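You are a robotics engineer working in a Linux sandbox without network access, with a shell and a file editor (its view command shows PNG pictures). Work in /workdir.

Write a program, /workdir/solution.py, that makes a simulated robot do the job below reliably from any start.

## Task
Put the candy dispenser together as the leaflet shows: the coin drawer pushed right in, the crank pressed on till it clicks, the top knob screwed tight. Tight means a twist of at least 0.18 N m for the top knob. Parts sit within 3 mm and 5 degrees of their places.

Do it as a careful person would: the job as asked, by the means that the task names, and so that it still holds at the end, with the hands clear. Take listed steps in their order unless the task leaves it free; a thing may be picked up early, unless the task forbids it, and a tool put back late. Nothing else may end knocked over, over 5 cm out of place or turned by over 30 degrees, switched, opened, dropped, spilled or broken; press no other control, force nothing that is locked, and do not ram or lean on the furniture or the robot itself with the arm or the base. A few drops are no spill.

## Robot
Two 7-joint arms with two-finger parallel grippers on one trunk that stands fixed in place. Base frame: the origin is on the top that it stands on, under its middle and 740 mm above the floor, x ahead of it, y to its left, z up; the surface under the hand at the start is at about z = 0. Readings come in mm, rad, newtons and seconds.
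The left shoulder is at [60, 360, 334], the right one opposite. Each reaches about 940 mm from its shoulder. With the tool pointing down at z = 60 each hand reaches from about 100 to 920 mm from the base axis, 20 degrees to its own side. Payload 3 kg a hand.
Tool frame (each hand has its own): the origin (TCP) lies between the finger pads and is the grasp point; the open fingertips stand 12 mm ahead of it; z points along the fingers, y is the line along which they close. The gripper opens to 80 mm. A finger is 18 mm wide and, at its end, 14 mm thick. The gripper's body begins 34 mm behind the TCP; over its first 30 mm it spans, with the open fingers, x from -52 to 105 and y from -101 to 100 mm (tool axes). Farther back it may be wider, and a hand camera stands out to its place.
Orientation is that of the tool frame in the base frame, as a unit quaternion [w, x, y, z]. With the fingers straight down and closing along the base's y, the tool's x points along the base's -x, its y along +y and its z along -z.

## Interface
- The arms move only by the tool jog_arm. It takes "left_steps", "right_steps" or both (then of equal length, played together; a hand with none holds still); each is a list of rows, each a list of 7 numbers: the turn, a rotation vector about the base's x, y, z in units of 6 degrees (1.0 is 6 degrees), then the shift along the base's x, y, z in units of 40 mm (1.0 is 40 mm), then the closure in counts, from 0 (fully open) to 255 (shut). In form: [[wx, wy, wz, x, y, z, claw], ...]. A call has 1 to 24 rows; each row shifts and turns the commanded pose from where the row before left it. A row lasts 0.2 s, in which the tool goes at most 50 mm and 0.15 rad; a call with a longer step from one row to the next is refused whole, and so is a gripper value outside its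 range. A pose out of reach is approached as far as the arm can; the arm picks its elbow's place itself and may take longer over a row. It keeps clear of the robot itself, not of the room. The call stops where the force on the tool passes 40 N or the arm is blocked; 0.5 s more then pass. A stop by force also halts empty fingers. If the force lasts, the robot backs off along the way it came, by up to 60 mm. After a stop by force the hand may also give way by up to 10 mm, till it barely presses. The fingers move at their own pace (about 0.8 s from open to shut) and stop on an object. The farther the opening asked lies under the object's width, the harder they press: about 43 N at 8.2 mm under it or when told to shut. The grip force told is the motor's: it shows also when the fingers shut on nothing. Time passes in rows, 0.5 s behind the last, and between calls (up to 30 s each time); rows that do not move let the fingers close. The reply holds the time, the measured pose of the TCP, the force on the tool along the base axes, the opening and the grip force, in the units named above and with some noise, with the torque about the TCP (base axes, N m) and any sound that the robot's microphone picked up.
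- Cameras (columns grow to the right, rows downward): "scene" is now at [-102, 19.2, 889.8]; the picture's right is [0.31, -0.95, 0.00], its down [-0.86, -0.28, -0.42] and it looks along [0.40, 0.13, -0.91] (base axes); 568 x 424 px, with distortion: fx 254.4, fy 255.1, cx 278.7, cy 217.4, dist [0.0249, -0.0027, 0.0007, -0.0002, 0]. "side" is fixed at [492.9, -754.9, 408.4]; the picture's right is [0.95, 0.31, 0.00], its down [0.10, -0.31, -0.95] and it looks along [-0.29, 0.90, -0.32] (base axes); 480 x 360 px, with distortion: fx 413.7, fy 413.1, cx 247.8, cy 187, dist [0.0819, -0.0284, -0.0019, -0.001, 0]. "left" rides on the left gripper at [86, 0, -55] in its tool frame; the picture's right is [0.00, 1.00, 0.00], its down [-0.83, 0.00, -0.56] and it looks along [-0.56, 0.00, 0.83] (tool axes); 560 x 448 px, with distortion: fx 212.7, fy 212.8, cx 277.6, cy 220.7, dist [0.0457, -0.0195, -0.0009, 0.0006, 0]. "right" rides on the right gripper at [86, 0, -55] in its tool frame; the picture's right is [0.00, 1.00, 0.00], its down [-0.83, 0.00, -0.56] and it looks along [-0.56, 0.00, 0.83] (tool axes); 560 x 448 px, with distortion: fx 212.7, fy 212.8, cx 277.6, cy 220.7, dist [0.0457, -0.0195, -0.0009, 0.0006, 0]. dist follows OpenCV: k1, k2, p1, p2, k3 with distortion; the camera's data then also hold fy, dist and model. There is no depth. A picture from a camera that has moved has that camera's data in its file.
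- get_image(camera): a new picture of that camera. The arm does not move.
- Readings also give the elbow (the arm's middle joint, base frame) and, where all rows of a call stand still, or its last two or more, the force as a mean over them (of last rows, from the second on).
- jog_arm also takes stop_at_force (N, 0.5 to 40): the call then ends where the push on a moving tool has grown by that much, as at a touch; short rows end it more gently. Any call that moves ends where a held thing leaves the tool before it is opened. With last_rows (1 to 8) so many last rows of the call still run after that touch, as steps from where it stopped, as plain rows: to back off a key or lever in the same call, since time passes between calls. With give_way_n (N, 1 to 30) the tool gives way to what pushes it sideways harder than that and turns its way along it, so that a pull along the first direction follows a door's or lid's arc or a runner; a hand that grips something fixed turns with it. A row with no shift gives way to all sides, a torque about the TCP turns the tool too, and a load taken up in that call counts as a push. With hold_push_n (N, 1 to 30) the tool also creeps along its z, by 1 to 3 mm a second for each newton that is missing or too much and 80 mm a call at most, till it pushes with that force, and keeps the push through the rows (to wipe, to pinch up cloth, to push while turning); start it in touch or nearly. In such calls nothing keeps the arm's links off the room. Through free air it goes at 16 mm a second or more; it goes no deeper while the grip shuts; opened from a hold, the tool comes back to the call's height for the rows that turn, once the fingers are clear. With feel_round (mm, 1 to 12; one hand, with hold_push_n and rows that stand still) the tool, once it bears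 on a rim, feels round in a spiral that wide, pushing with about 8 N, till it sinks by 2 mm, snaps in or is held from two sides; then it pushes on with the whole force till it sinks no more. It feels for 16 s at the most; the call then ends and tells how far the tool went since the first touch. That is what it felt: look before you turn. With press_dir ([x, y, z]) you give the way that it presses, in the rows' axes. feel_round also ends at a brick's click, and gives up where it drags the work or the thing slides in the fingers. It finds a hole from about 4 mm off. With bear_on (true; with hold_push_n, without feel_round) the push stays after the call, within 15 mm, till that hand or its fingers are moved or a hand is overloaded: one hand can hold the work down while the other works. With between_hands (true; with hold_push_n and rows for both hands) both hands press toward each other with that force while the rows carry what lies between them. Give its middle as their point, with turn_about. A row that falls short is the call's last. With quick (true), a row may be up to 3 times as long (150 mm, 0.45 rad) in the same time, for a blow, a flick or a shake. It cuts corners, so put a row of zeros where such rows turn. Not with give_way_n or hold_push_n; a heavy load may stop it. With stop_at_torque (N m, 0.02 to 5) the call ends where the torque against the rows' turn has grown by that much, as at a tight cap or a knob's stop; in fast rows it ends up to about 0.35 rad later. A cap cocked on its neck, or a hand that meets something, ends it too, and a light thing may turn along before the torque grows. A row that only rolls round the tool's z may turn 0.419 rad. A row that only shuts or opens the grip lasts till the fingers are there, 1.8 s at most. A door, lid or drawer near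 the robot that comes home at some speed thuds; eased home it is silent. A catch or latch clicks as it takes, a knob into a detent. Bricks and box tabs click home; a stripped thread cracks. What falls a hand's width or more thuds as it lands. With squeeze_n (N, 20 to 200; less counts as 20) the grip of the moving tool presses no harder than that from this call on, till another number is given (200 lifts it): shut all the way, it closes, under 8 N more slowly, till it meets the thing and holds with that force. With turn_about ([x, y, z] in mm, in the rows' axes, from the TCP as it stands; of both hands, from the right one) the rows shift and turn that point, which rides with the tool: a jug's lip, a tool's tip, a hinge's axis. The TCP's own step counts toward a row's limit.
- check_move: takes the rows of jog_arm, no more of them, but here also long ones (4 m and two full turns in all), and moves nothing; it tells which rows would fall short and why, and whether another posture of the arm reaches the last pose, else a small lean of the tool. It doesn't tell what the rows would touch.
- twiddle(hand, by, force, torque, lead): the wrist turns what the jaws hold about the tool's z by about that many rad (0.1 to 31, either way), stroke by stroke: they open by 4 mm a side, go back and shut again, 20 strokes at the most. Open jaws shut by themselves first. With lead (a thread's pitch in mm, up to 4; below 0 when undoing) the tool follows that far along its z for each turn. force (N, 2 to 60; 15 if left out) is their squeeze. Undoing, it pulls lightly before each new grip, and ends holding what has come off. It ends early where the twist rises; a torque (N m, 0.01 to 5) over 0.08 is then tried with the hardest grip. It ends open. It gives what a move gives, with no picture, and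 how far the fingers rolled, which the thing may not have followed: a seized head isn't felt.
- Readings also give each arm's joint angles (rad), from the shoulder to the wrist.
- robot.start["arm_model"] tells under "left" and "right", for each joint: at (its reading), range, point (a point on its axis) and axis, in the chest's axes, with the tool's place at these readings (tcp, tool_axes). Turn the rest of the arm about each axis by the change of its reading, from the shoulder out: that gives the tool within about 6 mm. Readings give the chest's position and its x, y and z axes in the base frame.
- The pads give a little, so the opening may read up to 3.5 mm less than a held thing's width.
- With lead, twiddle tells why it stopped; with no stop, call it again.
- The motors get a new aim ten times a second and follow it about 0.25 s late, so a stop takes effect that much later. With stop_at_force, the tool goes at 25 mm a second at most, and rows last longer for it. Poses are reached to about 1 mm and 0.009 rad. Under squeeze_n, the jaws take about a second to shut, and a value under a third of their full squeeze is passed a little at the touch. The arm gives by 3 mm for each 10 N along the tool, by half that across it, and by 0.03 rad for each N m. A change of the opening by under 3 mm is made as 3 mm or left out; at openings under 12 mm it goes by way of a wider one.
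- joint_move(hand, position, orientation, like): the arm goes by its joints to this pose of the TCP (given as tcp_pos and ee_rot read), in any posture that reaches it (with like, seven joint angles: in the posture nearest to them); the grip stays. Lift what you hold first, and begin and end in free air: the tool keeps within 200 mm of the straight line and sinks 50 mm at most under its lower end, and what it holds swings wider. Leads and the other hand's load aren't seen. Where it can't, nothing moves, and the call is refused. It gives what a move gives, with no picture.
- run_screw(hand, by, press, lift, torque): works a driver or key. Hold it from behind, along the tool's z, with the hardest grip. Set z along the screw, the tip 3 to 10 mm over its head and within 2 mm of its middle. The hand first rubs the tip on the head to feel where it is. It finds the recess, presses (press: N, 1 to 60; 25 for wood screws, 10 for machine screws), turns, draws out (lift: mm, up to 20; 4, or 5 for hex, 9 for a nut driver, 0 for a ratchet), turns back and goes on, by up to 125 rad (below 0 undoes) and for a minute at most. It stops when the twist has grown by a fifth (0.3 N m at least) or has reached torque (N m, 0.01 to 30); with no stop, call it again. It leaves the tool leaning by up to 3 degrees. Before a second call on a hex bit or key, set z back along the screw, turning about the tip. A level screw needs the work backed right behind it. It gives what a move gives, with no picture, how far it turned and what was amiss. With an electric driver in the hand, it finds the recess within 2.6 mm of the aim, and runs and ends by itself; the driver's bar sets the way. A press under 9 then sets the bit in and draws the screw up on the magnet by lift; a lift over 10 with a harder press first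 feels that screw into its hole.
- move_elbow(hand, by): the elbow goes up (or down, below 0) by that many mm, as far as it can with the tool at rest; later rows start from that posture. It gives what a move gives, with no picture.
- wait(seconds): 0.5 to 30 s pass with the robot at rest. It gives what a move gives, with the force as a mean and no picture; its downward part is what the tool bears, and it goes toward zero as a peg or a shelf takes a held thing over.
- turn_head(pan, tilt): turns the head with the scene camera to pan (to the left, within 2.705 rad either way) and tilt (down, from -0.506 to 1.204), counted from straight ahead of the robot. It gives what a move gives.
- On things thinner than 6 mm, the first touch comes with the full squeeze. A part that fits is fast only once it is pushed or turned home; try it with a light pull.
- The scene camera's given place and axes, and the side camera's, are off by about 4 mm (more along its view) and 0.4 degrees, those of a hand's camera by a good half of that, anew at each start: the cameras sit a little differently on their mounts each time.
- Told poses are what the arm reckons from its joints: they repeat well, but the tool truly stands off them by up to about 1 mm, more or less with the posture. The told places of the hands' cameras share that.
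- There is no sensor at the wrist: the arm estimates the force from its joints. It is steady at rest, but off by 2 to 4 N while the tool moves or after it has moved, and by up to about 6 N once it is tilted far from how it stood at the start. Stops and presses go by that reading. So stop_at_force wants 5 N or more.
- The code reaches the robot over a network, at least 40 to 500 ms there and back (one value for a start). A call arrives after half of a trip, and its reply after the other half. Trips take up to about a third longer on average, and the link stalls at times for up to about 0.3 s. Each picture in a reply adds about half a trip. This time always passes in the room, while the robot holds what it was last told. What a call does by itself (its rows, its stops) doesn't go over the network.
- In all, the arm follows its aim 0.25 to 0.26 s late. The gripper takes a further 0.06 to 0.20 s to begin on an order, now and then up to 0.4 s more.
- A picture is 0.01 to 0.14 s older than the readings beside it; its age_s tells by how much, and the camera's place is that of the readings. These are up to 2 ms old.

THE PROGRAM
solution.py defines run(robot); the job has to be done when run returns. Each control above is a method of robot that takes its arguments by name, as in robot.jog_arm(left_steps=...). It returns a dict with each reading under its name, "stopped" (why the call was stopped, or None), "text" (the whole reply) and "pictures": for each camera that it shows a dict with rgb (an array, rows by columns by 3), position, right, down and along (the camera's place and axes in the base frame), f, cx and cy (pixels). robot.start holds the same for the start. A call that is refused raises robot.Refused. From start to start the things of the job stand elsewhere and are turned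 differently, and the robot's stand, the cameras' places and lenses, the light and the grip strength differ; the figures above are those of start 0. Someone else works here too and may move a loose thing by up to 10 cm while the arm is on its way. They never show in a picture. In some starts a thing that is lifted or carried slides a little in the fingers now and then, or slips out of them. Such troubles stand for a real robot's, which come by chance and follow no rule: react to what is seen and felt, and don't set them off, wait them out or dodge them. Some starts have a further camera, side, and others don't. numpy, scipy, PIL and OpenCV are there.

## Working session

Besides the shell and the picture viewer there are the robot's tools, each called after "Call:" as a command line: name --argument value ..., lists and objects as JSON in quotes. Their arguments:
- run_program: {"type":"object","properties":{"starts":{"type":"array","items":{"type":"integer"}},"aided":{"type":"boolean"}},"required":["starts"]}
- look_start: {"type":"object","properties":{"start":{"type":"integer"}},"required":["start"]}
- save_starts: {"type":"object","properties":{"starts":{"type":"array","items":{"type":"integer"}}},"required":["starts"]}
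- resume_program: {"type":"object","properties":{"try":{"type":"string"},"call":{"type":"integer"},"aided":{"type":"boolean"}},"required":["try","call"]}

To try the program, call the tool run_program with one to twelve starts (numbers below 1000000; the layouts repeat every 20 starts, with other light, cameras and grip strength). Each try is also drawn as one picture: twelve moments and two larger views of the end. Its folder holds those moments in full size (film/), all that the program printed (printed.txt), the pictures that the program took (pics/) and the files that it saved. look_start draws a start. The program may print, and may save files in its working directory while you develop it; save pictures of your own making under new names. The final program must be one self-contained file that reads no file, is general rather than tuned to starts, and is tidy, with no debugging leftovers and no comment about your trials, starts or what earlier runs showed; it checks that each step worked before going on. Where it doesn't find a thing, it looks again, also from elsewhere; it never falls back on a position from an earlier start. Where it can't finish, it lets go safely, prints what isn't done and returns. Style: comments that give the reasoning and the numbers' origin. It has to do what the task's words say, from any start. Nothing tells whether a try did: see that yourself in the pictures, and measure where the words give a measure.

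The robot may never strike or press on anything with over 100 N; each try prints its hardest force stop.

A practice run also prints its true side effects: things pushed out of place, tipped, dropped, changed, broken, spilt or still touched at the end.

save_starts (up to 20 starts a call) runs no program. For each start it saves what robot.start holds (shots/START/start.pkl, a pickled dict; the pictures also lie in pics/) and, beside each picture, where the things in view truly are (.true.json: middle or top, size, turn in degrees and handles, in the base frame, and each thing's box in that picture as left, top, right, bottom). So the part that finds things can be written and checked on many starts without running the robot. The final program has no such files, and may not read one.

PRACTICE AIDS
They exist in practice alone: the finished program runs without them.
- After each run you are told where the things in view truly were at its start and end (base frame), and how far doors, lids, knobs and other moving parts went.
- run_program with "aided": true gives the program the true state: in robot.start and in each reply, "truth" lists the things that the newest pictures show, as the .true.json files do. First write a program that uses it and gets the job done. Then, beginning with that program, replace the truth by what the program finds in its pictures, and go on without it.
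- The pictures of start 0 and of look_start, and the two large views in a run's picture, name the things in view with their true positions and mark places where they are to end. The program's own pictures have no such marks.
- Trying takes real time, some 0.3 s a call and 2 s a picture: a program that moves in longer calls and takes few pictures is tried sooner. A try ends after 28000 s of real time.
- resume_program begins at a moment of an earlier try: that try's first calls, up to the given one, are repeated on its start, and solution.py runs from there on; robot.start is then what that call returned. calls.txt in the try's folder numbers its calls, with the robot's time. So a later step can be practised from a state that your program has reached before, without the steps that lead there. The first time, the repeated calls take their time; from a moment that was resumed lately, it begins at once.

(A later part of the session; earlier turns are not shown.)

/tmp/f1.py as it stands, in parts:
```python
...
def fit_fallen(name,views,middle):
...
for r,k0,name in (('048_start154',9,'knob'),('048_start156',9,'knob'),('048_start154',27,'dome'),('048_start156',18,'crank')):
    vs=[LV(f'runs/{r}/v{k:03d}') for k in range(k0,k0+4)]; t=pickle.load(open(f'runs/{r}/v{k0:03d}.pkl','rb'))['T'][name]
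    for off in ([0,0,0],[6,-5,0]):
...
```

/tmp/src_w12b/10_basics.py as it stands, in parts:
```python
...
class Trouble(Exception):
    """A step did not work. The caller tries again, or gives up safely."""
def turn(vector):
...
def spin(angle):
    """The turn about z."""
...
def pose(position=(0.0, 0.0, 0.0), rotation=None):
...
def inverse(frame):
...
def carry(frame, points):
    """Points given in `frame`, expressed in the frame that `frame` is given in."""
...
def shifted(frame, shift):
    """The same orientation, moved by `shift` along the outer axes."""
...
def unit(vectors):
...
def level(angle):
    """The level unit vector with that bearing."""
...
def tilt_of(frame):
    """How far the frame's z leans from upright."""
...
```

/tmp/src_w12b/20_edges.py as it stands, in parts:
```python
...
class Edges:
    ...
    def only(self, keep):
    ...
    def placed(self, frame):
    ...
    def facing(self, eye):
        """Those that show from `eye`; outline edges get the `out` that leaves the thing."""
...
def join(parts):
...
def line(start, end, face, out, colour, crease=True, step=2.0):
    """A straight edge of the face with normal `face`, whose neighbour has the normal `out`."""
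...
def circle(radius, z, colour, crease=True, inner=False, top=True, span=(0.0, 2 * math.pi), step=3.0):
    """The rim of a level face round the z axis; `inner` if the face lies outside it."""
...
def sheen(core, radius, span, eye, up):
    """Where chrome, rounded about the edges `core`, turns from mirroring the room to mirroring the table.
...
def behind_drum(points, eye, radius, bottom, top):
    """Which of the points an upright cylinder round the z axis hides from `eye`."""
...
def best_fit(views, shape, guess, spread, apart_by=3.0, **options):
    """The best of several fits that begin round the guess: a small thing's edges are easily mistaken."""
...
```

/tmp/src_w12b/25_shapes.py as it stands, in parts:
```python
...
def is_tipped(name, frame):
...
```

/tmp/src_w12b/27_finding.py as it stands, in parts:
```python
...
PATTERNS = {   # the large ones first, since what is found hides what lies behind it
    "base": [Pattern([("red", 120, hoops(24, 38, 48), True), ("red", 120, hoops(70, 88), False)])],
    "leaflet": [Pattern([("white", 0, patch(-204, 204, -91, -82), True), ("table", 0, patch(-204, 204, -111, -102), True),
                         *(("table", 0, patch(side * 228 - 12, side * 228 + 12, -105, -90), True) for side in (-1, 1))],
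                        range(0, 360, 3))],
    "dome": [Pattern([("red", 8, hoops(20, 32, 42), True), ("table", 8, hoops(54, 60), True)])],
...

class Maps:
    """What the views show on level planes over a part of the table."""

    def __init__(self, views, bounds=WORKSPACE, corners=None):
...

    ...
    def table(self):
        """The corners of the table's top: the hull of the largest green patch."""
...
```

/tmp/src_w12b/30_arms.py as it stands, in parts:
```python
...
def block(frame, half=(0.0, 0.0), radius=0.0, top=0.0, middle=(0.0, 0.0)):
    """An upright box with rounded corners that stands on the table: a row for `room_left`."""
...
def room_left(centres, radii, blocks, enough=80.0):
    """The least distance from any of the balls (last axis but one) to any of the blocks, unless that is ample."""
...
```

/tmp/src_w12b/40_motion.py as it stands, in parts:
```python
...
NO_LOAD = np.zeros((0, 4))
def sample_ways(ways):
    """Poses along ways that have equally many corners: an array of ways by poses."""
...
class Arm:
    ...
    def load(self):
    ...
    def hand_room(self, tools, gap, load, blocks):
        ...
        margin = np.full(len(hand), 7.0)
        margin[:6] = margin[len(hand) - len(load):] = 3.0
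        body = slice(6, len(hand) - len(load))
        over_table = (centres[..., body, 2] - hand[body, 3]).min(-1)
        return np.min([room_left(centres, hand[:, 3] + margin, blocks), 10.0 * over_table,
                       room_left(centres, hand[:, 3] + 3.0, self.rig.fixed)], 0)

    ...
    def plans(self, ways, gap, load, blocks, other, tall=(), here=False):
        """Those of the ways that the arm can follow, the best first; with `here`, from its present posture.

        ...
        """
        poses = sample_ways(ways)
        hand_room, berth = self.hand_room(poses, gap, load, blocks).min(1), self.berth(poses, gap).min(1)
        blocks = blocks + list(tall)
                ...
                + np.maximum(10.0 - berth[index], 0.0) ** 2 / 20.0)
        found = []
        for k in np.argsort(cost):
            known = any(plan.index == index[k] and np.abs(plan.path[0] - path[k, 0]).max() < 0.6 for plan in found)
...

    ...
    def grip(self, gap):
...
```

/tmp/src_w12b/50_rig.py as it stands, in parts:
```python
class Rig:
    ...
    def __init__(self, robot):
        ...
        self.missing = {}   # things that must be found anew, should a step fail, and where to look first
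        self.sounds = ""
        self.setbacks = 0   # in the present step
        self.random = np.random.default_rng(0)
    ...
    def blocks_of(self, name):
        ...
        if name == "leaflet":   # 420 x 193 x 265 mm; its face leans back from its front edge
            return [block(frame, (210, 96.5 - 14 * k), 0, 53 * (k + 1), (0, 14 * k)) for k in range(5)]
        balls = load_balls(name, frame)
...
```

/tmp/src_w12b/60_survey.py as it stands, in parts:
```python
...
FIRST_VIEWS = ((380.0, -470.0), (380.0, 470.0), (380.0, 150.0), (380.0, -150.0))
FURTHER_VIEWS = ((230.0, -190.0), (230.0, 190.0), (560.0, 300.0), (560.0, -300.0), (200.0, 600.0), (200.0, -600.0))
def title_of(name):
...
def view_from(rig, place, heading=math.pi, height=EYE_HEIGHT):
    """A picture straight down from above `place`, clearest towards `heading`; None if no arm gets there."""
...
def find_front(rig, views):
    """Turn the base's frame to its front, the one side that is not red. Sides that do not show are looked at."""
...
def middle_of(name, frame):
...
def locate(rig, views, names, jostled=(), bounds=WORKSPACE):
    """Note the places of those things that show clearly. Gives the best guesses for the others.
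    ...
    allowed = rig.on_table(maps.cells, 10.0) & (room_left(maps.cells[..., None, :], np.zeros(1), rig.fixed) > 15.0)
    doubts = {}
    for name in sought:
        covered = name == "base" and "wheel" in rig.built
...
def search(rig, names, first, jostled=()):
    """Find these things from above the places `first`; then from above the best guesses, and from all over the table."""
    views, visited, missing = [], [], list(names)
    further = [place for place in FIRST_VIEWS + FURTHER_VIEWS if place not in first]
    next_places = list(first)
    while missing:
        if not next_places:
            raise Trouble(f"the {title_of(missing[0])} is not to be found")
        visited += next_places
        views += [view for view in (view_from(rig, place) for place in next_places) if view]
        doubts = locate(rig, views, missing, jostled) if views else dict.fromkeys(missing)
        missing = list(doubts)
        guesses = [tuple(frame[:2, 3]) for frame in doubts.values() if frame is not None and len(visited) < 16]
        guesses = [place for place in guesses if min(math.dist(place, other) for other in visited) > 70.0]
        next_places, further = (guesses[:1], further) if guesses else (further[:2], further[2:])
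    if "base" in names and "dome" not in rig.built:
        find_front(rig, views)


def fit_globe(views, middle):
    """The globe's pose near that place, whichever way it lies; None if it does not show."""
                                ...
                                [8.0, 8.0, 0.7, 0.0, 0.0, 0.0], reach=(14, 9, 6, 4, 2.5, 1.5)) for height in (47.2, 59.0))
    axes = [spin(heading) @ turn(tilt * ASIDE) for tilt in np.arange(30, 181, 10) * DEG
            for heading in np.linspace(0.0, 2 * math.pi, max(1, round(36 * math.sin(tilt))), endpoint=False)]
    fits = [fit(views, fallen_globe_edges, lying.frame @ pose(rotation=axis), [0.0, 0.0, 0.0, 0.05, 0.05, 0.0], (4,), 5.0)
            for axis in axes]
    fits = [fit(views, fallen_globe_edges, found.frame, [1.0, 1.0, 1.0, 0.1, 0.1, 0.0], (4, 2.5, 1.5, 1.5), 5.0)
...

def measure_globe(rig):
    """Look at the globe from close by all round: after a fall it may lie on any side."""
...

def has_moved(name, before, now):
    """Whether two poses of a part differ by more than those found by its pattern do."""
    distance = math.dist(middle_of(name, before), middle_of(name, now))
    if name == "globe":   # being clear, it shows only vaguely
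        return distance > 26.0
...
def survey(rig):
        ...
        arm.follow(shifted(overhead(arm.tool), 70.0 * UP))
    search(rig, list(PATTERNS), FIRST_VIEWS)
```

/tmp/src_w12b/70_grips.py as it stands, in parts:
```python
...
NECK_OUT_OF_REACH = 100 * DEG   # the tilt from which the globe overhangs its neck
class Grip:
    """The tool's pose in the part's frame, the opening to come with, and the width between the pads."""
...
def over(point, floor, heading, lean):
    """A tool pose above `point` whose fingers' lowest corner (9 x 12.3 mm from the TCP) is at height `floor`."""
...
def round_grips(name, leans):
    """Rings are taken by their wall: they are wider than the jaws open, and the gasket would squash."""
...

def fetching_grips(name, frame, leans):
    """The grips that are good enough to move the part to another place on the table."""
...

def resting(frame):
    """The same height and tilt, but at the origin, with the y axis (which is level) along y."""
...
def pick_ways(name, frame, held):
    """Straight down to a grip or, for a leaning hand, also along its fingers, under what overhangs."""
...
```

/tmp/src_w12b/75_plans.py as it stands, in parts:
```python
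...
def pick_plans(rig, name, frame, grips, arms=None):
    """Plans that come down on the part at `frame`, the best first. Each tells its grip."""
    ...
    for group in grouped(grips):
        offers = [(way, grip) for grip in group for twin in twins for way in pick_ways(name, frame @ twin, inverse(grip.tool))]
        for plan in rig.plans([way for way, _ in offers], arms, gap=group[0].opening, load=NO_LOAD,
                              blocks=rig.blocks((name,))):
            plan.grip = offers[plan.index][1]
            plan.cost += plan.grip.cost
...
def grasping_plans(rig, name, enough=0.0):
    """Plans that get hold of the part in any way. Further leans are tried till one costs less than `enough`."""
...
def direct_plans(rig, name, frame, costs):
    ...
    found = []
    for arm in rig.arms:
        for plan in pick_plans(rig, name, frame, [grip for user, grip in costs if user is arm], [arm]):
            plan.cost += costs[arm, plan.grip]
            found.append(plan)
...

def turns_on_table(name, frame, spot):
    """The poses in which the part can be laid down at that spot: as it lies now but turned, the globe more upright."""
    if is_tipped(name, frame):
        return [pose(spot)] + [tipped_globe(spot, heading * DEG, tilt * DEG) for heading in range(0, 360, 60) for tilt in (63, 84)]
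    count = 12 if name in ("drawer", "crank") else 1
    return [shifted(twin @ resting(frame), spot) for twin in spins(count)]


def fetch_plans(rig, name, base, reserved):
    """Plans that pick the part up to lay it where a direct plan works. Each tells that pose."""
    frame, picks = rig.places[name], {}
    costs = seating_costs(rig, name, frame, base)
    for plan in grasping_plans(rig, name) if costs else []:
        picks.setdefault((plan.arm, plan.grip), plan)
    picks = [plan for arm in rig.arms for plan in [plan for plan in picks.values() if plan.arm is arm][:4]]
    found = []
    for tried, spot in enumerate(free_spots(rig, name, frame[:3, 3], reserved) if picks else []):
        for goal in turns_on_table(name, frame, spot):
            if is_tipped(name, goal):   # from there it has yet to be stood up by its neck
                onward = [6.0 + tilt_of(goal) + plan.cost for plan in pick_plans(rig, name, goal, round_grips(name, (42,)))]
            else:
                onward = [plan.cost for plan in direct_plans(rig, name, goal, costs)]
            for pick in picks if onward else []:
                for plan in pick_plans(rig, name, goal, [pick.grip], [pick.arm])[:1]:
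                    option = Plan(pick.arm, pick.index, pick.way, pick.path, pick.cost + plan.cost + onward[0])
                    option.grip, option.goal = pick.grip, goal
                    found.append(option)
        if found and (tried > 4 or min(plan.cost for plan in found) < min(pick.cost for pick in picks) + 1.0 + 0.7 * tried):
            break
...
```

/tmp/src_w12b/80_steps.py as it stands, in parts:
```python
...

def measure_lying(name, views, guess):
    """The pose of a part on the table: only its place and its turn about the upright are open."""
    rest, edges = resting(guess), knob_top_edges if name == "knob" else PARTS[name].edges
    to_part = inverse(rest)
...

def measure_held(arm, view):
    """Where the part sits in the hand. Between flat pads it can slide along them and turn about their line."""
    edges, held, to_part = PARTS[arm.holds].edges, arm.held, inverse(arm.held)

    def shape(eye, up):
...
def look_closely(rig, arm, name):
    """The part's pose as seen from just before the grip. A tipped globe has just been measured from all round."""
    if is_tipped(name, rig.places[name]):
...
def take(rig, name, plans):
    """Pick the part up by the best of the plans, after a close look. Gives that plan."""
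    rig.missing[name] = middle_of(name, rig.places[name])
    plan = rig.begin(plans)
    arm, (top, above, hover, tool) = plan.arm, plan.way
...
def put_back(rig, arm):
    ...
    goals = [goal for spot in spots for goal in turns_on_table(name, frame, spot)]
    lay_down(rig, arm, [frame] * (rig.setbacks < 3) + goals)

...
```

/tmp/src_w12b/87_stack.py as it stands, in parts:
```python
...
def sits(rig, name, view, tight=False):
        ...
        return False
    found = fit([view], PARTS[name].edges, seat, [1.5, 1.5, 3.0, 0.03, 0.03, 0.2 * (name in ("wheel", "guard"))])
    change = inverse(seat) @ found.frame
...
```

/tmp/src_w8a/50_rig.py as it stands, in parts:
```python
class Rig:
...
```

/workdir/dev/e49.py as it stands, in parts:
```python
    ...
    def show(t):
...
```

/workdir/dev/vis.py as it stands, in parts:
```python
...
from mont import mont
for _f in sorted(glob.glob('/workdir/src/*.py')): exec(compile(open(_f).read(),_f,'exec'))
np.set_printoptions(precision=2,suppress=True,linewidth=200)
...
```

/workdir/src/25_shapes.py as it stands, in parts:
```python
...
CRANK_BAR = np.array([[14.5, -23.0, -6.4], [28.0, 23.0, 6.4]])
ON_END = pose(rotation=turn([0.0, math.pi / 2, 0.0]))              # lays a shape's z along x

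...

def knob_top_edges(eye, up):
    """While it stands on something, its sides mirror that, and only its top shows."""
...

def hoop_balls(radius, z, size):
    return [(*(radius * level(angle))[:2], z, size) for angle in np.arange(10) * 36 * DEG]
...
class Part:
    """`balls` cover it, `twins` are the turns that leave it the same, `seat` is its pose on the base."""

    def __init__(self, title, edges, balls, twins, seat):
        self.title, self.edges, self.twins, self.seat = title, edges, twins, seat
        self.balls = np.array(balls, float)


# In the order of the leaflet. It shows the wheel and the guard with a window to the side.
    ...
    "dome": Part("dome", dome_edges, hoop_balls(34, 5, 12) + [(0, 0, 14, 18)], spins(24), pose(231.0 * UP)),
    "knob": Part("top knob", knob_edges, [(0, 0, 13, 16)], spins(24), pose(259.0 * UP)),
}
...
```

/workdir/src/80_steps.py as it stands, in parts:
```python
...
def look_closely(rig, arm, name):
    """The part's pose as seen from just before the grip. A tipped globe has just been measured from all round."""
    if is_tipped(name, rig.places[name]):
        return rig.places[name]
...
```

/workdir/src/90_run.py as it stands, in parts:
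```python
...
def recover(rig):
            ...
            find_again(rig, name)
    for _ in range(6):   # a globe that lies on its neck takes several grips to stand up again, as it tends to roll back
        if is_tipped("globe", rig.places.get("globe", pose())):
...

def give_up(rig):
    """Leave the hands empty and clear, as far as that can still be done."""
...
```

View /tmp/a.png

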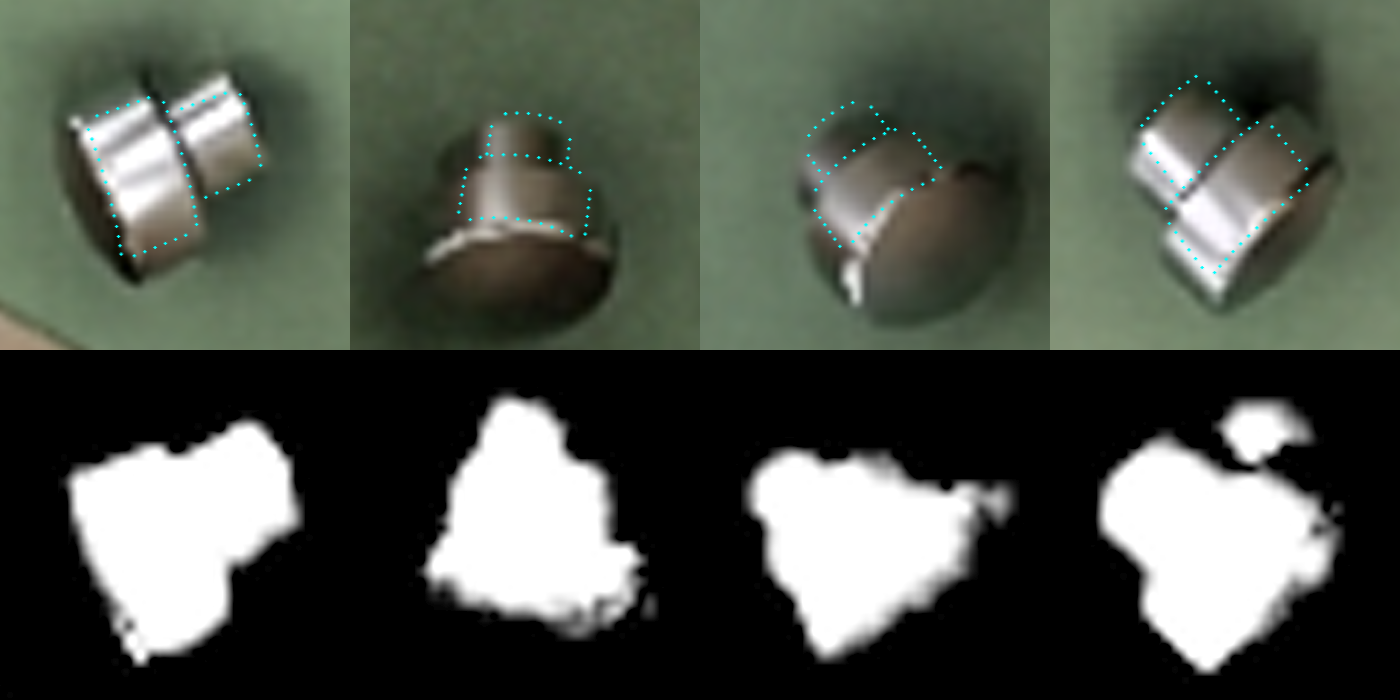

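```bash
cd /workdir && python3 - <<'E'
exec(open('dev/ed.py').read())
s=open('src/25_shapes.py').read()
a=s.index('def knob_top_edges'); b=s.index('def hoop_balls')
s=s[:a]+'''def clear_of_knob(edges, eye):
    return edges.only(~np.any([behind_drum(edges.point, eye, radius - 0.3, bottom + 0.1, top - 0.1)
                               for radius, bottom, top in KNOB_DRUMS], 0))


def held_knob_edges(eye, up):
    rims = [rim(13.2, 21.6, METAL if up[2] > 0.9 else ANY), rim(13.2, 11.1, ANY, top=False), rim(8.7, 0.0, ANY, top=False),
            circle(3.3, 0.0, LIGHT, inner=True, top=False)]
    return clear_of_knob(join(rims).facing(eye), eye)


def knob_edges(eye, up):
    """Close to the table, its chrome shows only where it mirrors the room."""
    rims = held_knob_edges(eye, up)
    sight = unit(eye - rims.point)[:, None]
    seen = (rims.faces * sight).sum(2)
    sides = join(sheen(line((bottom + 1.0) * UP, (top - 1.5) * UP, AHEAD, ASIDE, GREY, crease=False, step=1.5),
                       radius, 2 * math.pi, eye, up) for radius, bottom, top in KNOB_DRUMS)
    return rims.only(((seen > 0) & (2 * seen * (rims.faces @ up) > sight @ up)).any(1)) + clear_of_knob(sides, eye)


'''+s[b:]
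s=s.replace('''ON_END = pose''','''KNOB_DRUMS = ((13.2, 11.1, 21.6), (8.7, 0.0, 11.1))                # head and stem: radius, bottom and top
ON_END = pose''')
open('src/25_shapes.py','w').write(s)
sub('80_steps.py','knob_top_edges if name == "knob" else PARTS[name].edges','PARTS[name].edges')
sub('80_steps.py','''    edges, held, to_part = PARTS[arm.holds].edges, arm.held, inverse(arm.held)
''','''    edges = held_knob_edges if arm.holds == "knob" else PARTS[arm.holds].edges
    held, to_part = arm.held, inverse(arm.held)
''')
E
python3 /tmp/k8.py 2>&1 | awk '{print}' | cut -c1-110 | sort -k3,3 -s | awk 'NR%2==0 || /151|157|150/' | head -50; python3 /tmp/s1.py | awk '{print $1,$2,$3,$4,$5,$(NF-1)}' | tr '\n' ';'
sed -i "s/^for r,k0,name in .*/for r,k0,name in (('048_start154',27,'dome'),('048_start156',18,'crank')):/; s/v{k0:03d}.pkl/v{k0-1:03d}.pkl/" /tmp/f1.py; python3 /tmp/f1.py
```

```text
037_start123 71 hand 0 0 [ 1.   -0.36 -1.52] 0.67 0.76 [ 0.6  0.1 -1. ] 2.0
037_start139 73 hand 0 1 [ 0.15 -0.68  0.22] 0.52 0.57 [ 2.5  0.1 -2.8] -1.0
043_start143 61 hand 0 0 [ 0.53 -0.14 -0.49] 0.71 0.76 [ 0.3 -0.  -0.7] 1.0
043_start144 78 hand 0 0 [ 1.08  0.35 -0.86] 0.65 0.74 [0.7 0.4 0.9] -2.0
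043_start146 62 hand 0 0 [-0.57 -0.43 -0.59] 0.48 0.52 [-3.5 -0.2  2. ] 2.0
043_start147 84 hand 0 0 [-0.08 -0.17  0.32] 0.53 0.59 [ 2.8 -0.2 -2.9] -2.0
043_start149 76 hand 0 0 [ 0.99 -0.28 -0.19] 0.56 0.65 [ 3.5 -0.2 -3.2] -3.0
047_start150 68 hand 0 0 [-0.05 -0.97 -1.31] 0.23 0.68 [ 0.9 -0.   7.8] -0.0
047_start150 72 hand 1 1 [-0.16 -0.42  0.04] 0.53 0.61 [-2.  -0.2  0.9] 0.0
047_start151 94 hand 180 24 [ 8.7  -2.41 -2.67] 0.13 0.54 [ 5.6 -0.2 -2. ] -24.0
047_start151 98 hand 180 24 [ 8.9  -1.92 -2.82] 0.14 0.53 [ 5.9 -0.1 -2.1] -24.0
047_start151 100 hand 158 0 [ 6.44 -3.39 -6.72] 0.43 0.49 [-0.5 -0.1  0.4] -2.0
047_start151 104 hand 180 24 [ 8.26 -2.08 -3.03] 0.12 0.53 [ 5.8 -0.1 -2. ] -24.0
047_start151 106 hand 158 0 [ 6.17  3.94 -6.59] 0.35 0.4 [ 1.  -0.2 -0.8] -22.0
047_start151 110 hand 180 23 [-7.62  2.15 -2.74] 0.2 0.43 [ 5.1 -0.  -2.1] -23.0
047_start154 65 hand 1 1 [0.99 0.38 0.41] 0.67 0.79 [ 0.4 -0.  -0.8] 1.0
047_start156 73 hand 0 0 [-0.6  -0.9  -0.92] 0.66 0.66 [-0.2 -0.  -0.4] -0.0
047_start157 75 hand 1 0 [-0.33  0.29  0.24] 0.55 0.62 [ 0.4  0.2 -1. ] -1.0
047_start157 77 hand 9 10 [ 0.58  1.87 -1.64] 0.41 0.62 [ 1.5  0.4 -0.8] 10.0
037_start123 69 lying 0 [-0.66 -0.14] 0.76
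037_start138 64 lying 0 [-1.32 -0.33] 0.91
037_start139 69 lying 0 [ 1.11 -0.03] 0.83
043_start141 27 lying 0 [-0.86  0.41] 1.00
043_start143 59 lying 0 [ 0.04 -1.04] 0.80
043_start144 74 lying 0 [-0.04  0.13] 0.84
043_start146 58 lying 0 [ 0.5  -0.26] 0.96
043_start146 64 lying 0 [0.67 0.13] 0.87
043_start147 82 lying 0 [0.72 0.12] 0.89
043_start148 70 lying 0 [ 0.27 -0.15] 0.91
043_start149 74 lying 0 [ 0.16 -0.37] 0.96
047_start150 63 lying 0 [-0.68 -0.04] 0.84
047_start150 66 lying 0 [0.23 0.08] 0.84
047_start150 70 lying 0 [-0.61  0.2 ] 0.96
047_start151 87 lying 0 [0.51 0.86] 0.98
047_start151 89 lying 0 [0.61 0.2 ] 0.83
047_start151 92 lying 180 [5.96 2.25] 0.68
047_start151 96 lying 180 [5.32 0.55] 0.69
047_start151 102 lying 180 [ 5.88 -0.09] 0.72
047_start151 108 lying 180 [-4.58 -3.04] 0.75
047_start153 72 lying 0 [-0.03 -1.07] 0.74
047_start155 77 lying 0 [ 1.46 -0.76] 0.55
047_start156 71 lying 0 [-0.78 -0.32] 0.87
047_start157 23 lying 0 [0.28 0.61] 0.82
047_start157 73 lying 0 [-0.2   0.44] 0.96
043_start142 67 277.0 True 0.00 0.505864363482496,;043_start142 69 271.0 False 0.00 0.09090909090909091,;043_start143 62 277.0 True 0.00 0.33288188962615534,;043_start143 64 271.0 True 0.00 0.3086125761814771,;043_start144 83 277.0 True 0.00 0.43614598184879527,;043_start144 85 271.0 True 0.00 0.22524169641639802,;043_start146 67 277.0 True 0.00 0.3710577812497331,;043_start146 69 271.0 False 0.00 0.12059280880371395,;043_start147 85 277.0 False 0.00 0.17307972387259127,;043_start147 87 271.0 True 0.00 0.40479762958348947,;043_start148 73 277.0 True 0.00 0.4533784192355603,;043_start148 75 271.0 True 0.00 0.31776495855226095,;043_start149 77 277.0 True 0.00 0.30037557069170273,;043_start149 79 271.0 True 0.00 0.4032511546153986,;047_start150 73 277.0 True 0.00 0.3309425754474647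,;047_start150 75 271.0 True 0.00 0.2929270662946072,;047_start151 111 13.0 False 0.83 False;047_start153 75 277.0 True 0.00 0.24435922284495623,;047_start153 77 271.0 True 0.00 0.39858319429821204,;047_start154 66 277.0 True 0.00 0.2609973631210198,;047_start154 68 271.0 True 0.00 0.4187411306594255,;047_start155 82 277.0 True 0.00 0.3317252561276228,;047_start155 84 271.0 True 0.00 0.4732847050557741,;047_start156 74 277.0 True 0.00 0.3481464947582272,;047_start156 76 271.0 False 0.00 0.09090909090909091,;047_start157 78 14.0 False 0.99 False;047_start157 79 14.0 False 0.90 False;Traceback (most recent call last):
  File "/tmp/f1.py", line 15, in <module>
    vs=[LV(f'runs/{r}/v{k:03d}') for k in range(k0,k0+4)]; t=pickle.load(open(f'runs/{r}/v{k0-1:03d}.pkl','rb'))['T'][name]
                                                             ~~~~~~~~~~~~~~~~~~~~~~~~~~~~~~~~~~~~~~~~~~~~~~~~~~~~~~~~^^^^^^
KeyError: 'dome'
```

```bash
cd /workdir && python3 - <<'E'
exec(open('dev/ed.py').read())
s=open('src/25_shapes.py').read().replace('held_knob_edges','raised_knob_edges'); open('src/25_shapes.py','w').write(s)
sub('25_shapes.py','''    """`balls` cover it, `twins` are the turns that leave it the same, `seat` is its pose on the base."""

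    def __init__(self, title, edges, balls, twins, seat):
        self.title, self.edges, self.twins, self.seat = title, edges, twins, seat
        self.balls = np.array(balls, float)
''','''    """`balls` cover it, `twins` are the turns that leave it the same, `seat` is its pose on the base."""

    def __init__(self, title, edges, balls, twins, seat, raised_edges=None):
        self.title, self.edges, self.twins, self.seat = title, edges, twins, seat
        self.balls = np.array(balls, float)
        self.raised_edges = raised_edges or edges   # those that show once it is off the table
''')
sub('25_shapes.py','pose(259.0 * UP)),','pose(259.0 * UP), raised_knob_edges),')
sub('80_steps.py','''    edges = held_knob_edges if arm.holds == "knob" else PARTS[arm.holds].edges
    held, to_part = arm.held, inverse(arm.held)
''','''    edges, held, to_part = PARTS[arm.holds].raised_edges, arm.held, inverse(arm.held)
''')
sub('87_stack.py','found = fit([view], PARTS[name].edges, seat, [1.5,','found = fit([view], PARTS[name].raised_edges, seat, [1.5,')
E
python3 /tmp/s1.py | awk '{print $1,$2,$3,$4,$5,substr($(NF-1),1,4)}' | tr '\n' ';'
python3 - <<'E'
import pickle,glob
for r in ('048_start154','048_start156'):
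    for f in sorted(glob.glob(f'/workdir/runs/{r}/v*.pkl')):
        d=pickle.load(open(f,'rb'))
        if abs(d['camera'][2,3]-275)<10: print(r[-3:],f[-7:-4],d['camera'][:2,3].round(),end='; ')
E
```

```text
043_start142 67 277.0 True 0.00 0.51;043_start142 69 271.0 True 0.00 0.36;043_start143 62 277.0 True 0.00 0.47;043_start143 64 271.0 True 0.00 0.43;043_start144 83 277.0 True 0.00 0.48;043_start144 85 271.0 True 0.00 0.27;043_start146 67 277.0 True 0.00 0.46;043_start146 69 271.0 True 0.00 0.32;043_start147 85 277.0 True 0.00 0.33;043_start147 87 271.0 True 0.00 0.52;043_start148 73 277.0 True 0.00 0.51;043_start148 75 271.0 True 0.00 0.46;043_start149 77 277.0 True 0.00 0.43;043_start149 79 271.0 True 0.00 0.50;047_start150 73 277.0 True 0.00 0.46;047_start150 75 271.0 True 0.00 0.46;047_start151 111 13.0 False 0.83 Fals;047_start153 75 277.0 True 0.00 0.35;047_start153 77 271.0 True 0.00 0.59;047_start154 66 277.0 True 0.00 0.46;047_start154 68 271.0 True 0.00 0.61;047_start155 82 277.0 True 0.00 0.42;047_start155 84 271.0 True 0.00 0.48;047_start156 74 277.0 True 0.00 0.44;047_start156 76 271.0 True 0.00 0.36;047_start157 78 14.0 False 0.99 Fals;047_start157 79 14.0 False 0.90 Fals;154 007 [626. 240.]; 154 009 [579. 210.]; 154 010 [676. 113.]; 154 011 [770. 209.]; 154 012 [675. 303.]; 154 018 [371. 113.]; 154 019 [465.  19.]; 154 020 [562. 113.]; 154 021 [467. 207.]; 154 027 [306. 462.]; 154 028 [400. 369.]; 154 029 [496. 462.]; 154 030 [402. 557.]; 156 009 [459. 616.]; 156 010 [553. 520.]; 156 011 [648. 614.]; 156 012 [555. 709.]; 156 018 [488. 162.]; 156 019 [583.  68.]; 156 020 [679. 163.]; 156 021 [585. 258.]; 156 027 [384. 415.]; 156 028 [477. 321.]; 156 029 [574. 415.]; 156 030 [480. 510.]; 156 036 [542. 303.]; 156 037 [637. 206.]; 156 038 [733. 302.]; 156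 039 [637. 397.]; 
```

```bash
cd /workdir && python3 - <<'E'
exec(open('dev/ed.py').read())
# --- what counts as askew
sub('27_finding.py','''

class Maps:''','''

def is_askew(name, frame):
    """Whether a part lies otherwise than any of its patterns has it: tipped over, leaning, or on top of something."""
    return name in PARTS and not any(np.all(np.abs(frame[2] - (pattern.rest @ twin)[2]) < [0.03, 0.03, 0.03, 1.0])
                                     for pattern in PATTERNS[name] for twin in PARTS[name].twins[:2])


class Maps:''')
import re,glob
for f in glob.glob('src/*.py'):
    s=open(f).read(); open(f,'w').write(s.replace('is_tipped(','is_askew('))

# --- rig
sub('50_rig.py','''        self.sounds = ""
        self.setbacks''','''        self.ruled_out = []   # the places at which a close look did not show what is being sought
        self.sounds = ""
        self.setbacks''')
sub('50_rig.py','''            return [block(frame, (210, 96.5 - 14 * k), 0, 53 * (k + 1), (0, 14 * k)) for k in range(5)]''',
'''            steps = itertools.pairwise((0, 22, 53, 106, 159, 212, 265))
            return [block(frame, (210, 96.5 - 0.13 * low), 0, high, (0, 0.13 * low)) for low, high in steps]''')
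E
python3 -V
```

```text
Python 3.13.15
```

```bash
cd /workdir && python3 - <<'E'
exec(open('dev/ed.py').read())
sub('50_rig.py','''            steps = itertools.pairwise((0, 22, 53, 106, 159, 212, 265))
            return [block(frame, (210, 96.5 - 0.13 * low), 0, high, (0, 0.13 * low)) for low, high in steps]''',
'''            steps = (0, 16, 32, 53, 106, 159, 212, 265)
            return [block(frame, (210, 96.5 - 0.264 * low), 0, high, (0, 0.264 * low)) for low, high in zip(steps, steps[1:])]''')
sub('40_motion.py','''        margin[:6] = margin[len(hand) - len(load):] = 3.0
''','''        margin[:6] = margin[len(hand) - len(load):] = 3.0
        leeway = min(max(self.rig.setbacks - 2, 0), 5)   # a part that fell against something leaves less
''')
sub('40_motion.py','room_left(centres, hand[:, 3] + margin, blocks), 10.0','room_left(centres, hand[:, 3] + margin - leeway, blocks), 10.0')

# --- survey
sub('60_survey.py','''    doubts = {}
    for name in sought:''','''    for place in rig.ruled_out:
        allowed &= np.linalg.norm(maps.cells - place, axis=-1) > 30.0
    doubts = {}
    for name in sought:''')
sub('60_survey.py','''    """Find these things from above the places `first`; then from above the best guesses, and from all over the table."""
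    views, visited, missing = [], [], list(names)
    further = [place for place in FIRST_VIEWS + FURTHER_VIEWS if place not in first]
    next_places = list(first)
    while missing:
        if not next_places:
            raise Trouble(f"the {title_of(missing[0])} is not to be found")
        visited += next_places
        views += [view for view in (view_from(rig, place) for place in next_places) if view]
        doubts = locate(rig, views, missing, jostled) if views else dict.fromkeys(missing)
        missing = list(doubts)
''','''    """Find these things from above the places `first`; then from above the best guesses, and from all over the table.

    Gives the best guesses for those that do not show clearly even then.
    """
    views, visited, doubts = [], [], dict.fromkeys(names)
    further = [place for place in FIRST_VIEWS + FURTHER_VIEWS if place not in first]
    next_places = list(first)
    while doubts and next_places:
        visited += next_places
        views += [view for view in (view_from(rig, place) for place in next_places) if view]
        doubts = locate(rig, views, list(doubts), jostled) if views else doubts
''')
sub('60_survey.py','''    if "base" in names and "dome" not in rig.built:
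        find_front(rig, views)
''','''    if "base" in names and "base" not in doubts and "dome" not in rig.built:
        find_front(rig, views)
    return doubts


def measure_lying(name, views, guess):
    """The pose of a part on the table: only its place and its turn about the upright are open."""
    rest, edges = resting(guess), PARTS[name].edges
    to_part = inverse(rest)
    turns = 0.2 if len(PARTS[name].twins) < 24 or is_askew(name, guess) else 0.0
    found = best_fit(views, lambda eye, up: edges(carry(to_part, eye), rest[2, :3]).placed(rest), guess @ to_part,
                     [6.0, 6.0, 0.02, 0.0, 0.0, turns], reach=(9, 6, 4, 2.5, 1.5, 1.5))
    return Fit(found.frame @ rest, found.support, found.count)


def slants(tilts, step):
    """The turns that lean a thing by each of the tilts, in ways about `step` apart all round (both in degrees)."""
    return [spin(heading) @ turn(tilt * ASIDE) for tilt in np.array(tilts) * DEG
            for heading in np.linspace(0.0, 2 * math.pi, max(1, round(360 / step * math.sin(tilt))), endpoint=False)]
''')
s=open('src/80_steps.py').read(); a=s.index('def measure_lying'); b=s.index('def measure_held'); open('src/80_steps.py','w').write(s[:a]+s[b:])
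sub('60_survey.py','''    axes = [spin(heading) @ turn(tilt * ASIDE) for tilt in np.arange(30, 181, 10) * DEG
            for heading in np.linspace(0.0, 2 * math.pi, max(1, round(36 * math.sin(tilt))), endpoint=False)]
''','')
sub('60_survey.py','''            for axis in axes]''','''            for axis in slants(range(30, 181, 10), 10)]''')
s=open('src/60_survey.py').read(); a=s.index('def measure_globe'); b=s.index('def has_moved')
s=s[:a]+'''def fit_fallen(name, views, guess):
    """The pose of any other part near the guess; None if it does not show. It lies as usual unless it clearly does not."""
    part, middle = PARTS[name], middle_of(name, guess)
    if name == "knob":   # too small to lean on anything, it may lie on its two rims, on its head's side or on its top
        fits = [measure_lying(name, views, grounded(name, middle, slant)) for slant in slants((66, 90, 180), 24)]
    else:
        turns, span = {"drawer": (0.15, 360), "crank": (0.15, 360), "wheel": (0.15, 120), "guard": (0.15, 120)}.get(name, (0.0, 1))
        fits = [fit(views, part.edges, grounded(name, middle, slant @ spin(angle * DEG)), [6.0, 6.0, 6.0, 0.15, 0.15, turns], (8, 4))
                for slant in slants(range(0, 91 if name == "crank" else 73, 18), 18) for angle in range(0, span, 20)]
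        fits = [fit(views, part.edges, found.frame, [3.0, 3.0, 3.0, 0.1, 0.1, turns])
                for found in sorted(fits, key=lambda found: -found.support)[:20]]
    usual = measure_lying(name, views, guess)
    best = max([usual] + [found for found in fits if carry(found.frame, HULLS[name])[:, 2].min() > -2.5],
               key=lambda found: found.support + 0.12 * (found is usual))
    log("fallen", name, len(views), usual.support, sorted({(round(f.support, 2), round(tilt_of(f.frame) / DEG / 5) * 5) for f in fits})[::-1][:6])  #DBG
    return best.frame if best.support > 0.25 else None


def measure_fallen(rig, name):
    """Look at a part from close by all round: after a fall it may lie on any side, or lean on something."""
    guess = rig.places[name]
    middle = middle_of(name, guess)
    views = [view_from(rig, middle - 95.0 * level(heading), heading, 275.0) for heading in np.arange(4) * 90 * DEG]
    views = [view for view in views if view]
    frame = fit_globe(views, middle) if name == "globe" else fit_fallen(name, views, guess)
    if frame is None:
        del rig.places[name]
        rig.ruled_out.append(middle)
        raise Trouble(f"the {title_of(name)} does not show from close by")
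    rig.places[name] = frame
    log("lies", name, round(tilt_of(frame) / DEG), _S["T"].get(name, {}).get("tilt"), at=(name, frame))  #DBG


def find_again(rig, name):
    """Find a thing anew, and the parts that it may have knocked against. Repeated setbacks call for more views."""
    place, fell = rig.missing[name][:2], name not in rig.places
    jostled = [other for other in rig.places
               if other in PARTS and other != name and math.dist(rig.places[other][:2, 3], place) < 350.0]
    doubts = search(rig, [name], [tuple(place), *FIRST_VIEWS * (rig.setbacks % 3 == 0 < rig.setbacks)], jostled)
    if doubts and (name == "base" or doubts[name] is None):
        raise Trouble(f"the {title_of(name)} is not to be found")
    rig.places |= doubts
    if name in PARTS and (fell or doubts or rig.setbacks > 1 or name == "globe"):
        measure_fallen(rig, name)
    del rig.missing[name]


'''+s[b:]
open('src/60_survey.py','w').write(s)
sub('60_survey.py','''    if name == "globe":   # being clear, it shows only vaguely''','''    if name == "globe" or is_askew(name, before):   # these match their patterns only vaguely''')
sub('60_survey.py','''    search(rig, list(PATTERNS), FIRST_VIEWS)
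''','''    for name in search(rig, list(PATTERNS), FIRST_VIEWS):
        raise Trouble(f"the {title_of(name)} is not to be found")
''')

# --- grips
s=open('src/70_grips.py').read(); a=s.index('def fetching_grips'); b=s.index('def resting')
s=s[:a]+'''def finger_height(tool, opening):
    """How high the lowest corner of the open fingers is."""
    return tool[2, 3] - np.abs(tool[2, :3]) @ [9.0, opening / 2 + 14.0, 12.3]


def pinches(frame, leans, point, axis, opening, width, cost):
    """Grips along `axis` on that point of a small part, raised as far as the fingers need to clear the table."""
    axis, grips = frame[:3, :3] @ axis, []
    if abs(axis[2]) < 0.3:   # the pads will line it up
        axis = unit(axis * [1.0, 1.0, 0.0])
    for side, lean in itertools.product((-1, 1), leans):
        down = unit(axis[2] * axis - UP)
        tool = pose(carry(frame, point), np.column_stack([side * np.cross(axis, down), side * axis, down]) @ turn(lean * DEG * ASIDE))
        rise = max(1.2 - finger_height(tool, opening), 3.0)
        if rise < 10.0 and abs(axis[2]) < 0.7:
            grips.append(Grip(inverse(frame) @ shifted(tool, rise * UP), opening, width, cost))
    return grips


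def fetching_grips(name, frame, leans):
    """The grips that are good enough to move the part to another place on the table."""
    if name == "drawer":   # by its handle, without leaning over its front plate; across its tray; or by its back wall
        holds = [((17.0, 0.0), 1.8, 0, 44.0, 15.0), ((-20.0, 0.0), 3.0, 0, 80.0, 58.0), ((-53.0, 0.0), 6.0, 90, 24.0, 3.0)]
        return [Grip(over(point, floor, (heading + side) * DEG, lean * DEG), opening, width, cost=0.4 * k)
                for k, (point, floor, heading, opening, width) in enumerate(holds) for side in (0, 180) for lean in leans
                if k > 0 or lean * math.cos(side * DEG) < 16]
    if name == "crank":    # by the ends of its bar, across one of them, or by its hub
        holds = [(21.3 * AHEAD, ASIDE, 70.0, 46.0, 0.0), (7.0 * AHEAD, UP, 36.0, 18.0, 0.8)]
        holds += [((21.3, side * 19.0, 0.0), axis, 34.0, 13.0, 0.4) for side in (-1, 1) for axis in (AHEAD, UP)]
        return [grip for hold in holds for grip in pinches(frame, leans, *hold)]
    if name == "knob" and is_askew(name, frame):
        return pinches(frame, leans, 16.3 * UP, ASIDE, 50.0, 27.0, 0.0)
    if name == "globe" and is_askew(name, frame):   # by its neck, which alone can stand it up, or by the 7 mm high wall of its foot
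        by_foot = [Grip(pose(rotation=turn(math.pi * AHEAD)) @ over((38.3, 0.0), -6.0, side * 90 * DEG, lean * DEG), 26.0, 5.0,
                        6.0 + abs(lean) / 40.0) for side in (-1, 1) for lean in leans]
        return by_foot + round_grips(name, leans) * (tilt_of(frame) < NECK_OUT_OF_REACH)
    return round_grips(name, leans)


'''+s[b:]
open('src/70_grips.py','w').write(s)
sub('70_grips.py','''    if is_askew(name, frame):   # on any other way, a finger would hook it by its opening''','''    if name == "globe" and is_askew(name, frame):   # on any other way, a finger would hook it by its opening''')

# --- plans
sub('75_plans.py','''for way in pick_ways(name, frame @ twin, inverse(grip.tool))]
        for plan in rig.plans([way for way, _ in offers], arms, gap=group[0].opening, load=NO_LOAD,
                              blocks=rig.blocks((name,))):''','''for way in pick_ways(name, frame @ twin, inverse(grip.tool))
                  if finger_height(way[-1], grip.opening) > 0.0]
        for plan in rig.plans([way for way, _ in offers], arms, gap=group[0].opening, load=NO_LOAD,
                              blocks=rig.blocks((name,))):''')
sub('40_motion.py','''        poses = sample_ways(ways)
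        hand_room''','''        if not len(ways):
            return []
        poses = sample_ways(ways)
        hand_room''')
s=open('src/75_plans.py').read(); a=s.index('def turns_on_table'); b=s.index('    found = []\n    for tried')
s=s[:a]+'''def turns_on_table(name, frame, spot):
    """The poses in which the part can be laid down at that spot: as it lies now but turned, or else more upright.

    The hand can turn a thing by some 80 degrees between two places on the table. So what lies on its top
    is laid on its side first; and the small parts, let go 4 mm up and leaning a little, settle by themselves.
    """
    headings = np.arange(6) * 60 * DEG
    if not is_askew(name, frame):
        return [shifted(twin @ resting(frame), spot) for twin in spins(12 if name in ("drawer", "crank") else 1)]
    if name == "globe":
        return [pose(spot)] + [tipped_globe(spot, heading, tilt * DEG) for heading in headings for tilt in (63, 84)]
    if name == "knob":
        slant = turn((105 if tilt_of(frame) > 135 * DEG else 18) * DEG * ASIDE)
        return [shifted(grounded(name, spot, spin(heading) @ slant), 4.0 * UP) for heading in headings]
    if name == "crank":
        rest = shifted(PATTERNS[name][0].rest, 4.0 * UP)
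        return [pose(spot, spin(heading)) @ rest @ twin for heading in headings for twin in PARTS[name].twins]
    return turns_on_table(name, pose(), spot)


def fetch_plans(rig, name, base, reserved):
    """Plans that pick the part up to lay it where a direct plan works, or at least better. Each tells that pose."""
    frame, picks, askew = rig.places[name], {}, is_askew(name, rig.places[name])
    costs = seating_costs(rig, name, PATTERNS[name][0].rest if askew else frame, base)
    for plan in grasping_plans(rig, name) if costs else []:
        picks.setdefault((plan.arm, plan.grip), plan)
    picks = [plan for arm in rig.arms for plan in [plan for plan in picks.values() if plan.arm is arm][:12 if askew else 4]]
'''+s[b:]
open('src/75_plans.py','w').write(s)
sub('75_plans.py','''            if is_askew(name, goal):   # from there it has yet to be stood up by its neck
                onward = [6.0 + tilt_of(goal) + plan.cost for plan in pick_plans(rig, name, goal, round_grips(name, (42,)))]
''','''            if name == "globe" and is_askew(name, goal):   # from there it has yet to be stood up by its neck
                onward = [6.0 + tilt_of(goal) + plan.cost for plan in pick_plans(rig, name, goal, round_grips(name, (42,)))]
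            elif is_askew(name, goal):
                onward = [0.0]
''')

# --- steps
sub('80_steps.py','A tipped globe has just been measured from all round.','One that lies askew has just been measured from all round.')
sub('80_steps.py','''    rolls = is_askew(name, arm.came_from)   # so it must not be dragged, and has to be found anew
''','''    rolls = is_askew(name, arm.came_from)   # so it must not be dragged, and has to be found anew
''')
sub('80_steps.py','''        rig.missing[name] = middle_of(name, rig.places[name])
        del arm''','''        rig.missing[name] = middle_of(name, rig.places.pop(name))
        del arm''')
sub('80_steps.py','[frame] * (rig.setbacks < 3) + goals','[frame] * (rig.setbacks < 3 and not is_askew(name, frame)) + goals')
s=open('src/90_run.py').read(); a=s.index('    for _ in range(6):'); b=s.index('def give_up')
s=s[:a]+'''    for _ in range(6):   # a part on its top takes several grips to right, and the globe tends to roll back
        for name in [name for name in rig.places if is_askew(name, rig.places[name])][:1]:
            move_part(rig, name, rig.places["base"])
            for laid in sorted(rig.missing):
                find_again(rig, laid)


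'''+s[b:]
open('src/90_run.py','w').write(s)
sub('90_run.py','''    for arm in rig.arms:
        arm.barred = []
''','''    rig.ruled_out = []
    for arm in rig.arms:
        arm.barred = []
''')
E
sed -n '/^def lay_down/,/^def pick_up/p' src/80_steps.py; ./build.sh dev/log.py
```

```text
def lay_down(rig, arm, goals):
    """Lay what the hand holds on the table, at the first of these poses that it can get to."""
    name = arm.holds
    twins = [pose()] if name == "crank" else PARTS[name].twins
    offers = (rig.plans([way for twin in twins for way in pick_ways(name, goal @ twin, arm.held)], [arm],
                        gap=arm.gap + 20.0, load=NO_LOAD, blocks=rig.blocks()) for goal in goals)
    _, above, hover, tool = rig.begin(next(filter(None, offers), [])).way
    arm.advance(above)
    arm.advance(hover)
    rolls = is_askew(name, arm.came_from)   # so it must not be dragged, and has to be found anew
    if come_down(arm, shifted(tool, 0.5 * UP), UP if rolls else (hover - tool)[:3, 3]) > 14.0:
        raise Trouble("something lies where it was to be laid down")
    rig.places[name] = tool @ arm.held
    log("laid", name, round(tilt_of(rig.places[name]) / DEG), "lean", round(math.asin(tool[2, 0]) / DEG), "short", apart(arm.tool, tool)[0], at=(name, rig.places[name]))  #DBG
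    if rolls:
        rig.missing[name] = middle_of(name, rig.places.pop(name))
        del arm.way_back[0]   # the way out leads along the fingers
    arm.release()
    arm.back_off()


def put_back(rig, arm):
    """Lay what the hand holds where it came from, or else on any free spot."""
    name, frame = arm.holds, arm.came_from
    spots = free_spots(rig, name, frame[:3, 3], Station(rig.places["base"], [], 0.0).reserved(rig))
    goals = [goal for spot in spots for goal in turns_on_table(name, frame, spot)]
    lay_down(rig, arm, [frame] * (rig.setbacks < 3 and not is_askew(name, frame)) + goals)


def move_part(rig, name, base, reserved=()):
    """Lay the part where it can be picked up with a grip that seats it. Neighbours that hem it in go first."""
    frame = rig.places[name]
    distances = {other: apart(rig.places[other], frame)[0] for other in rig.places if other in PARTS and other != name}
    neighbours = sorted((other for other in distances if distances[other] < 200.0), key=distances.get)
    plans = fetch_plans(rig, name, base, reserved)
    while neighbours and not plans:
        other = neighbours.pop(0)
        aside = fetch_plans(rig, other, base, [*reserved, block(frame, radius=150.0, top=30.0)])
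        if aside:
            plan = take(rig, other, aside)
            lay_down(rig, plan.arm, [plan.goal])
            plans = fetch_plans(rig, name, base, reserved)
    plan = take(rig, name, plans)
    lay_down(rig, plan.arm, [plan.goal])


def pick_up(rig, name):
```

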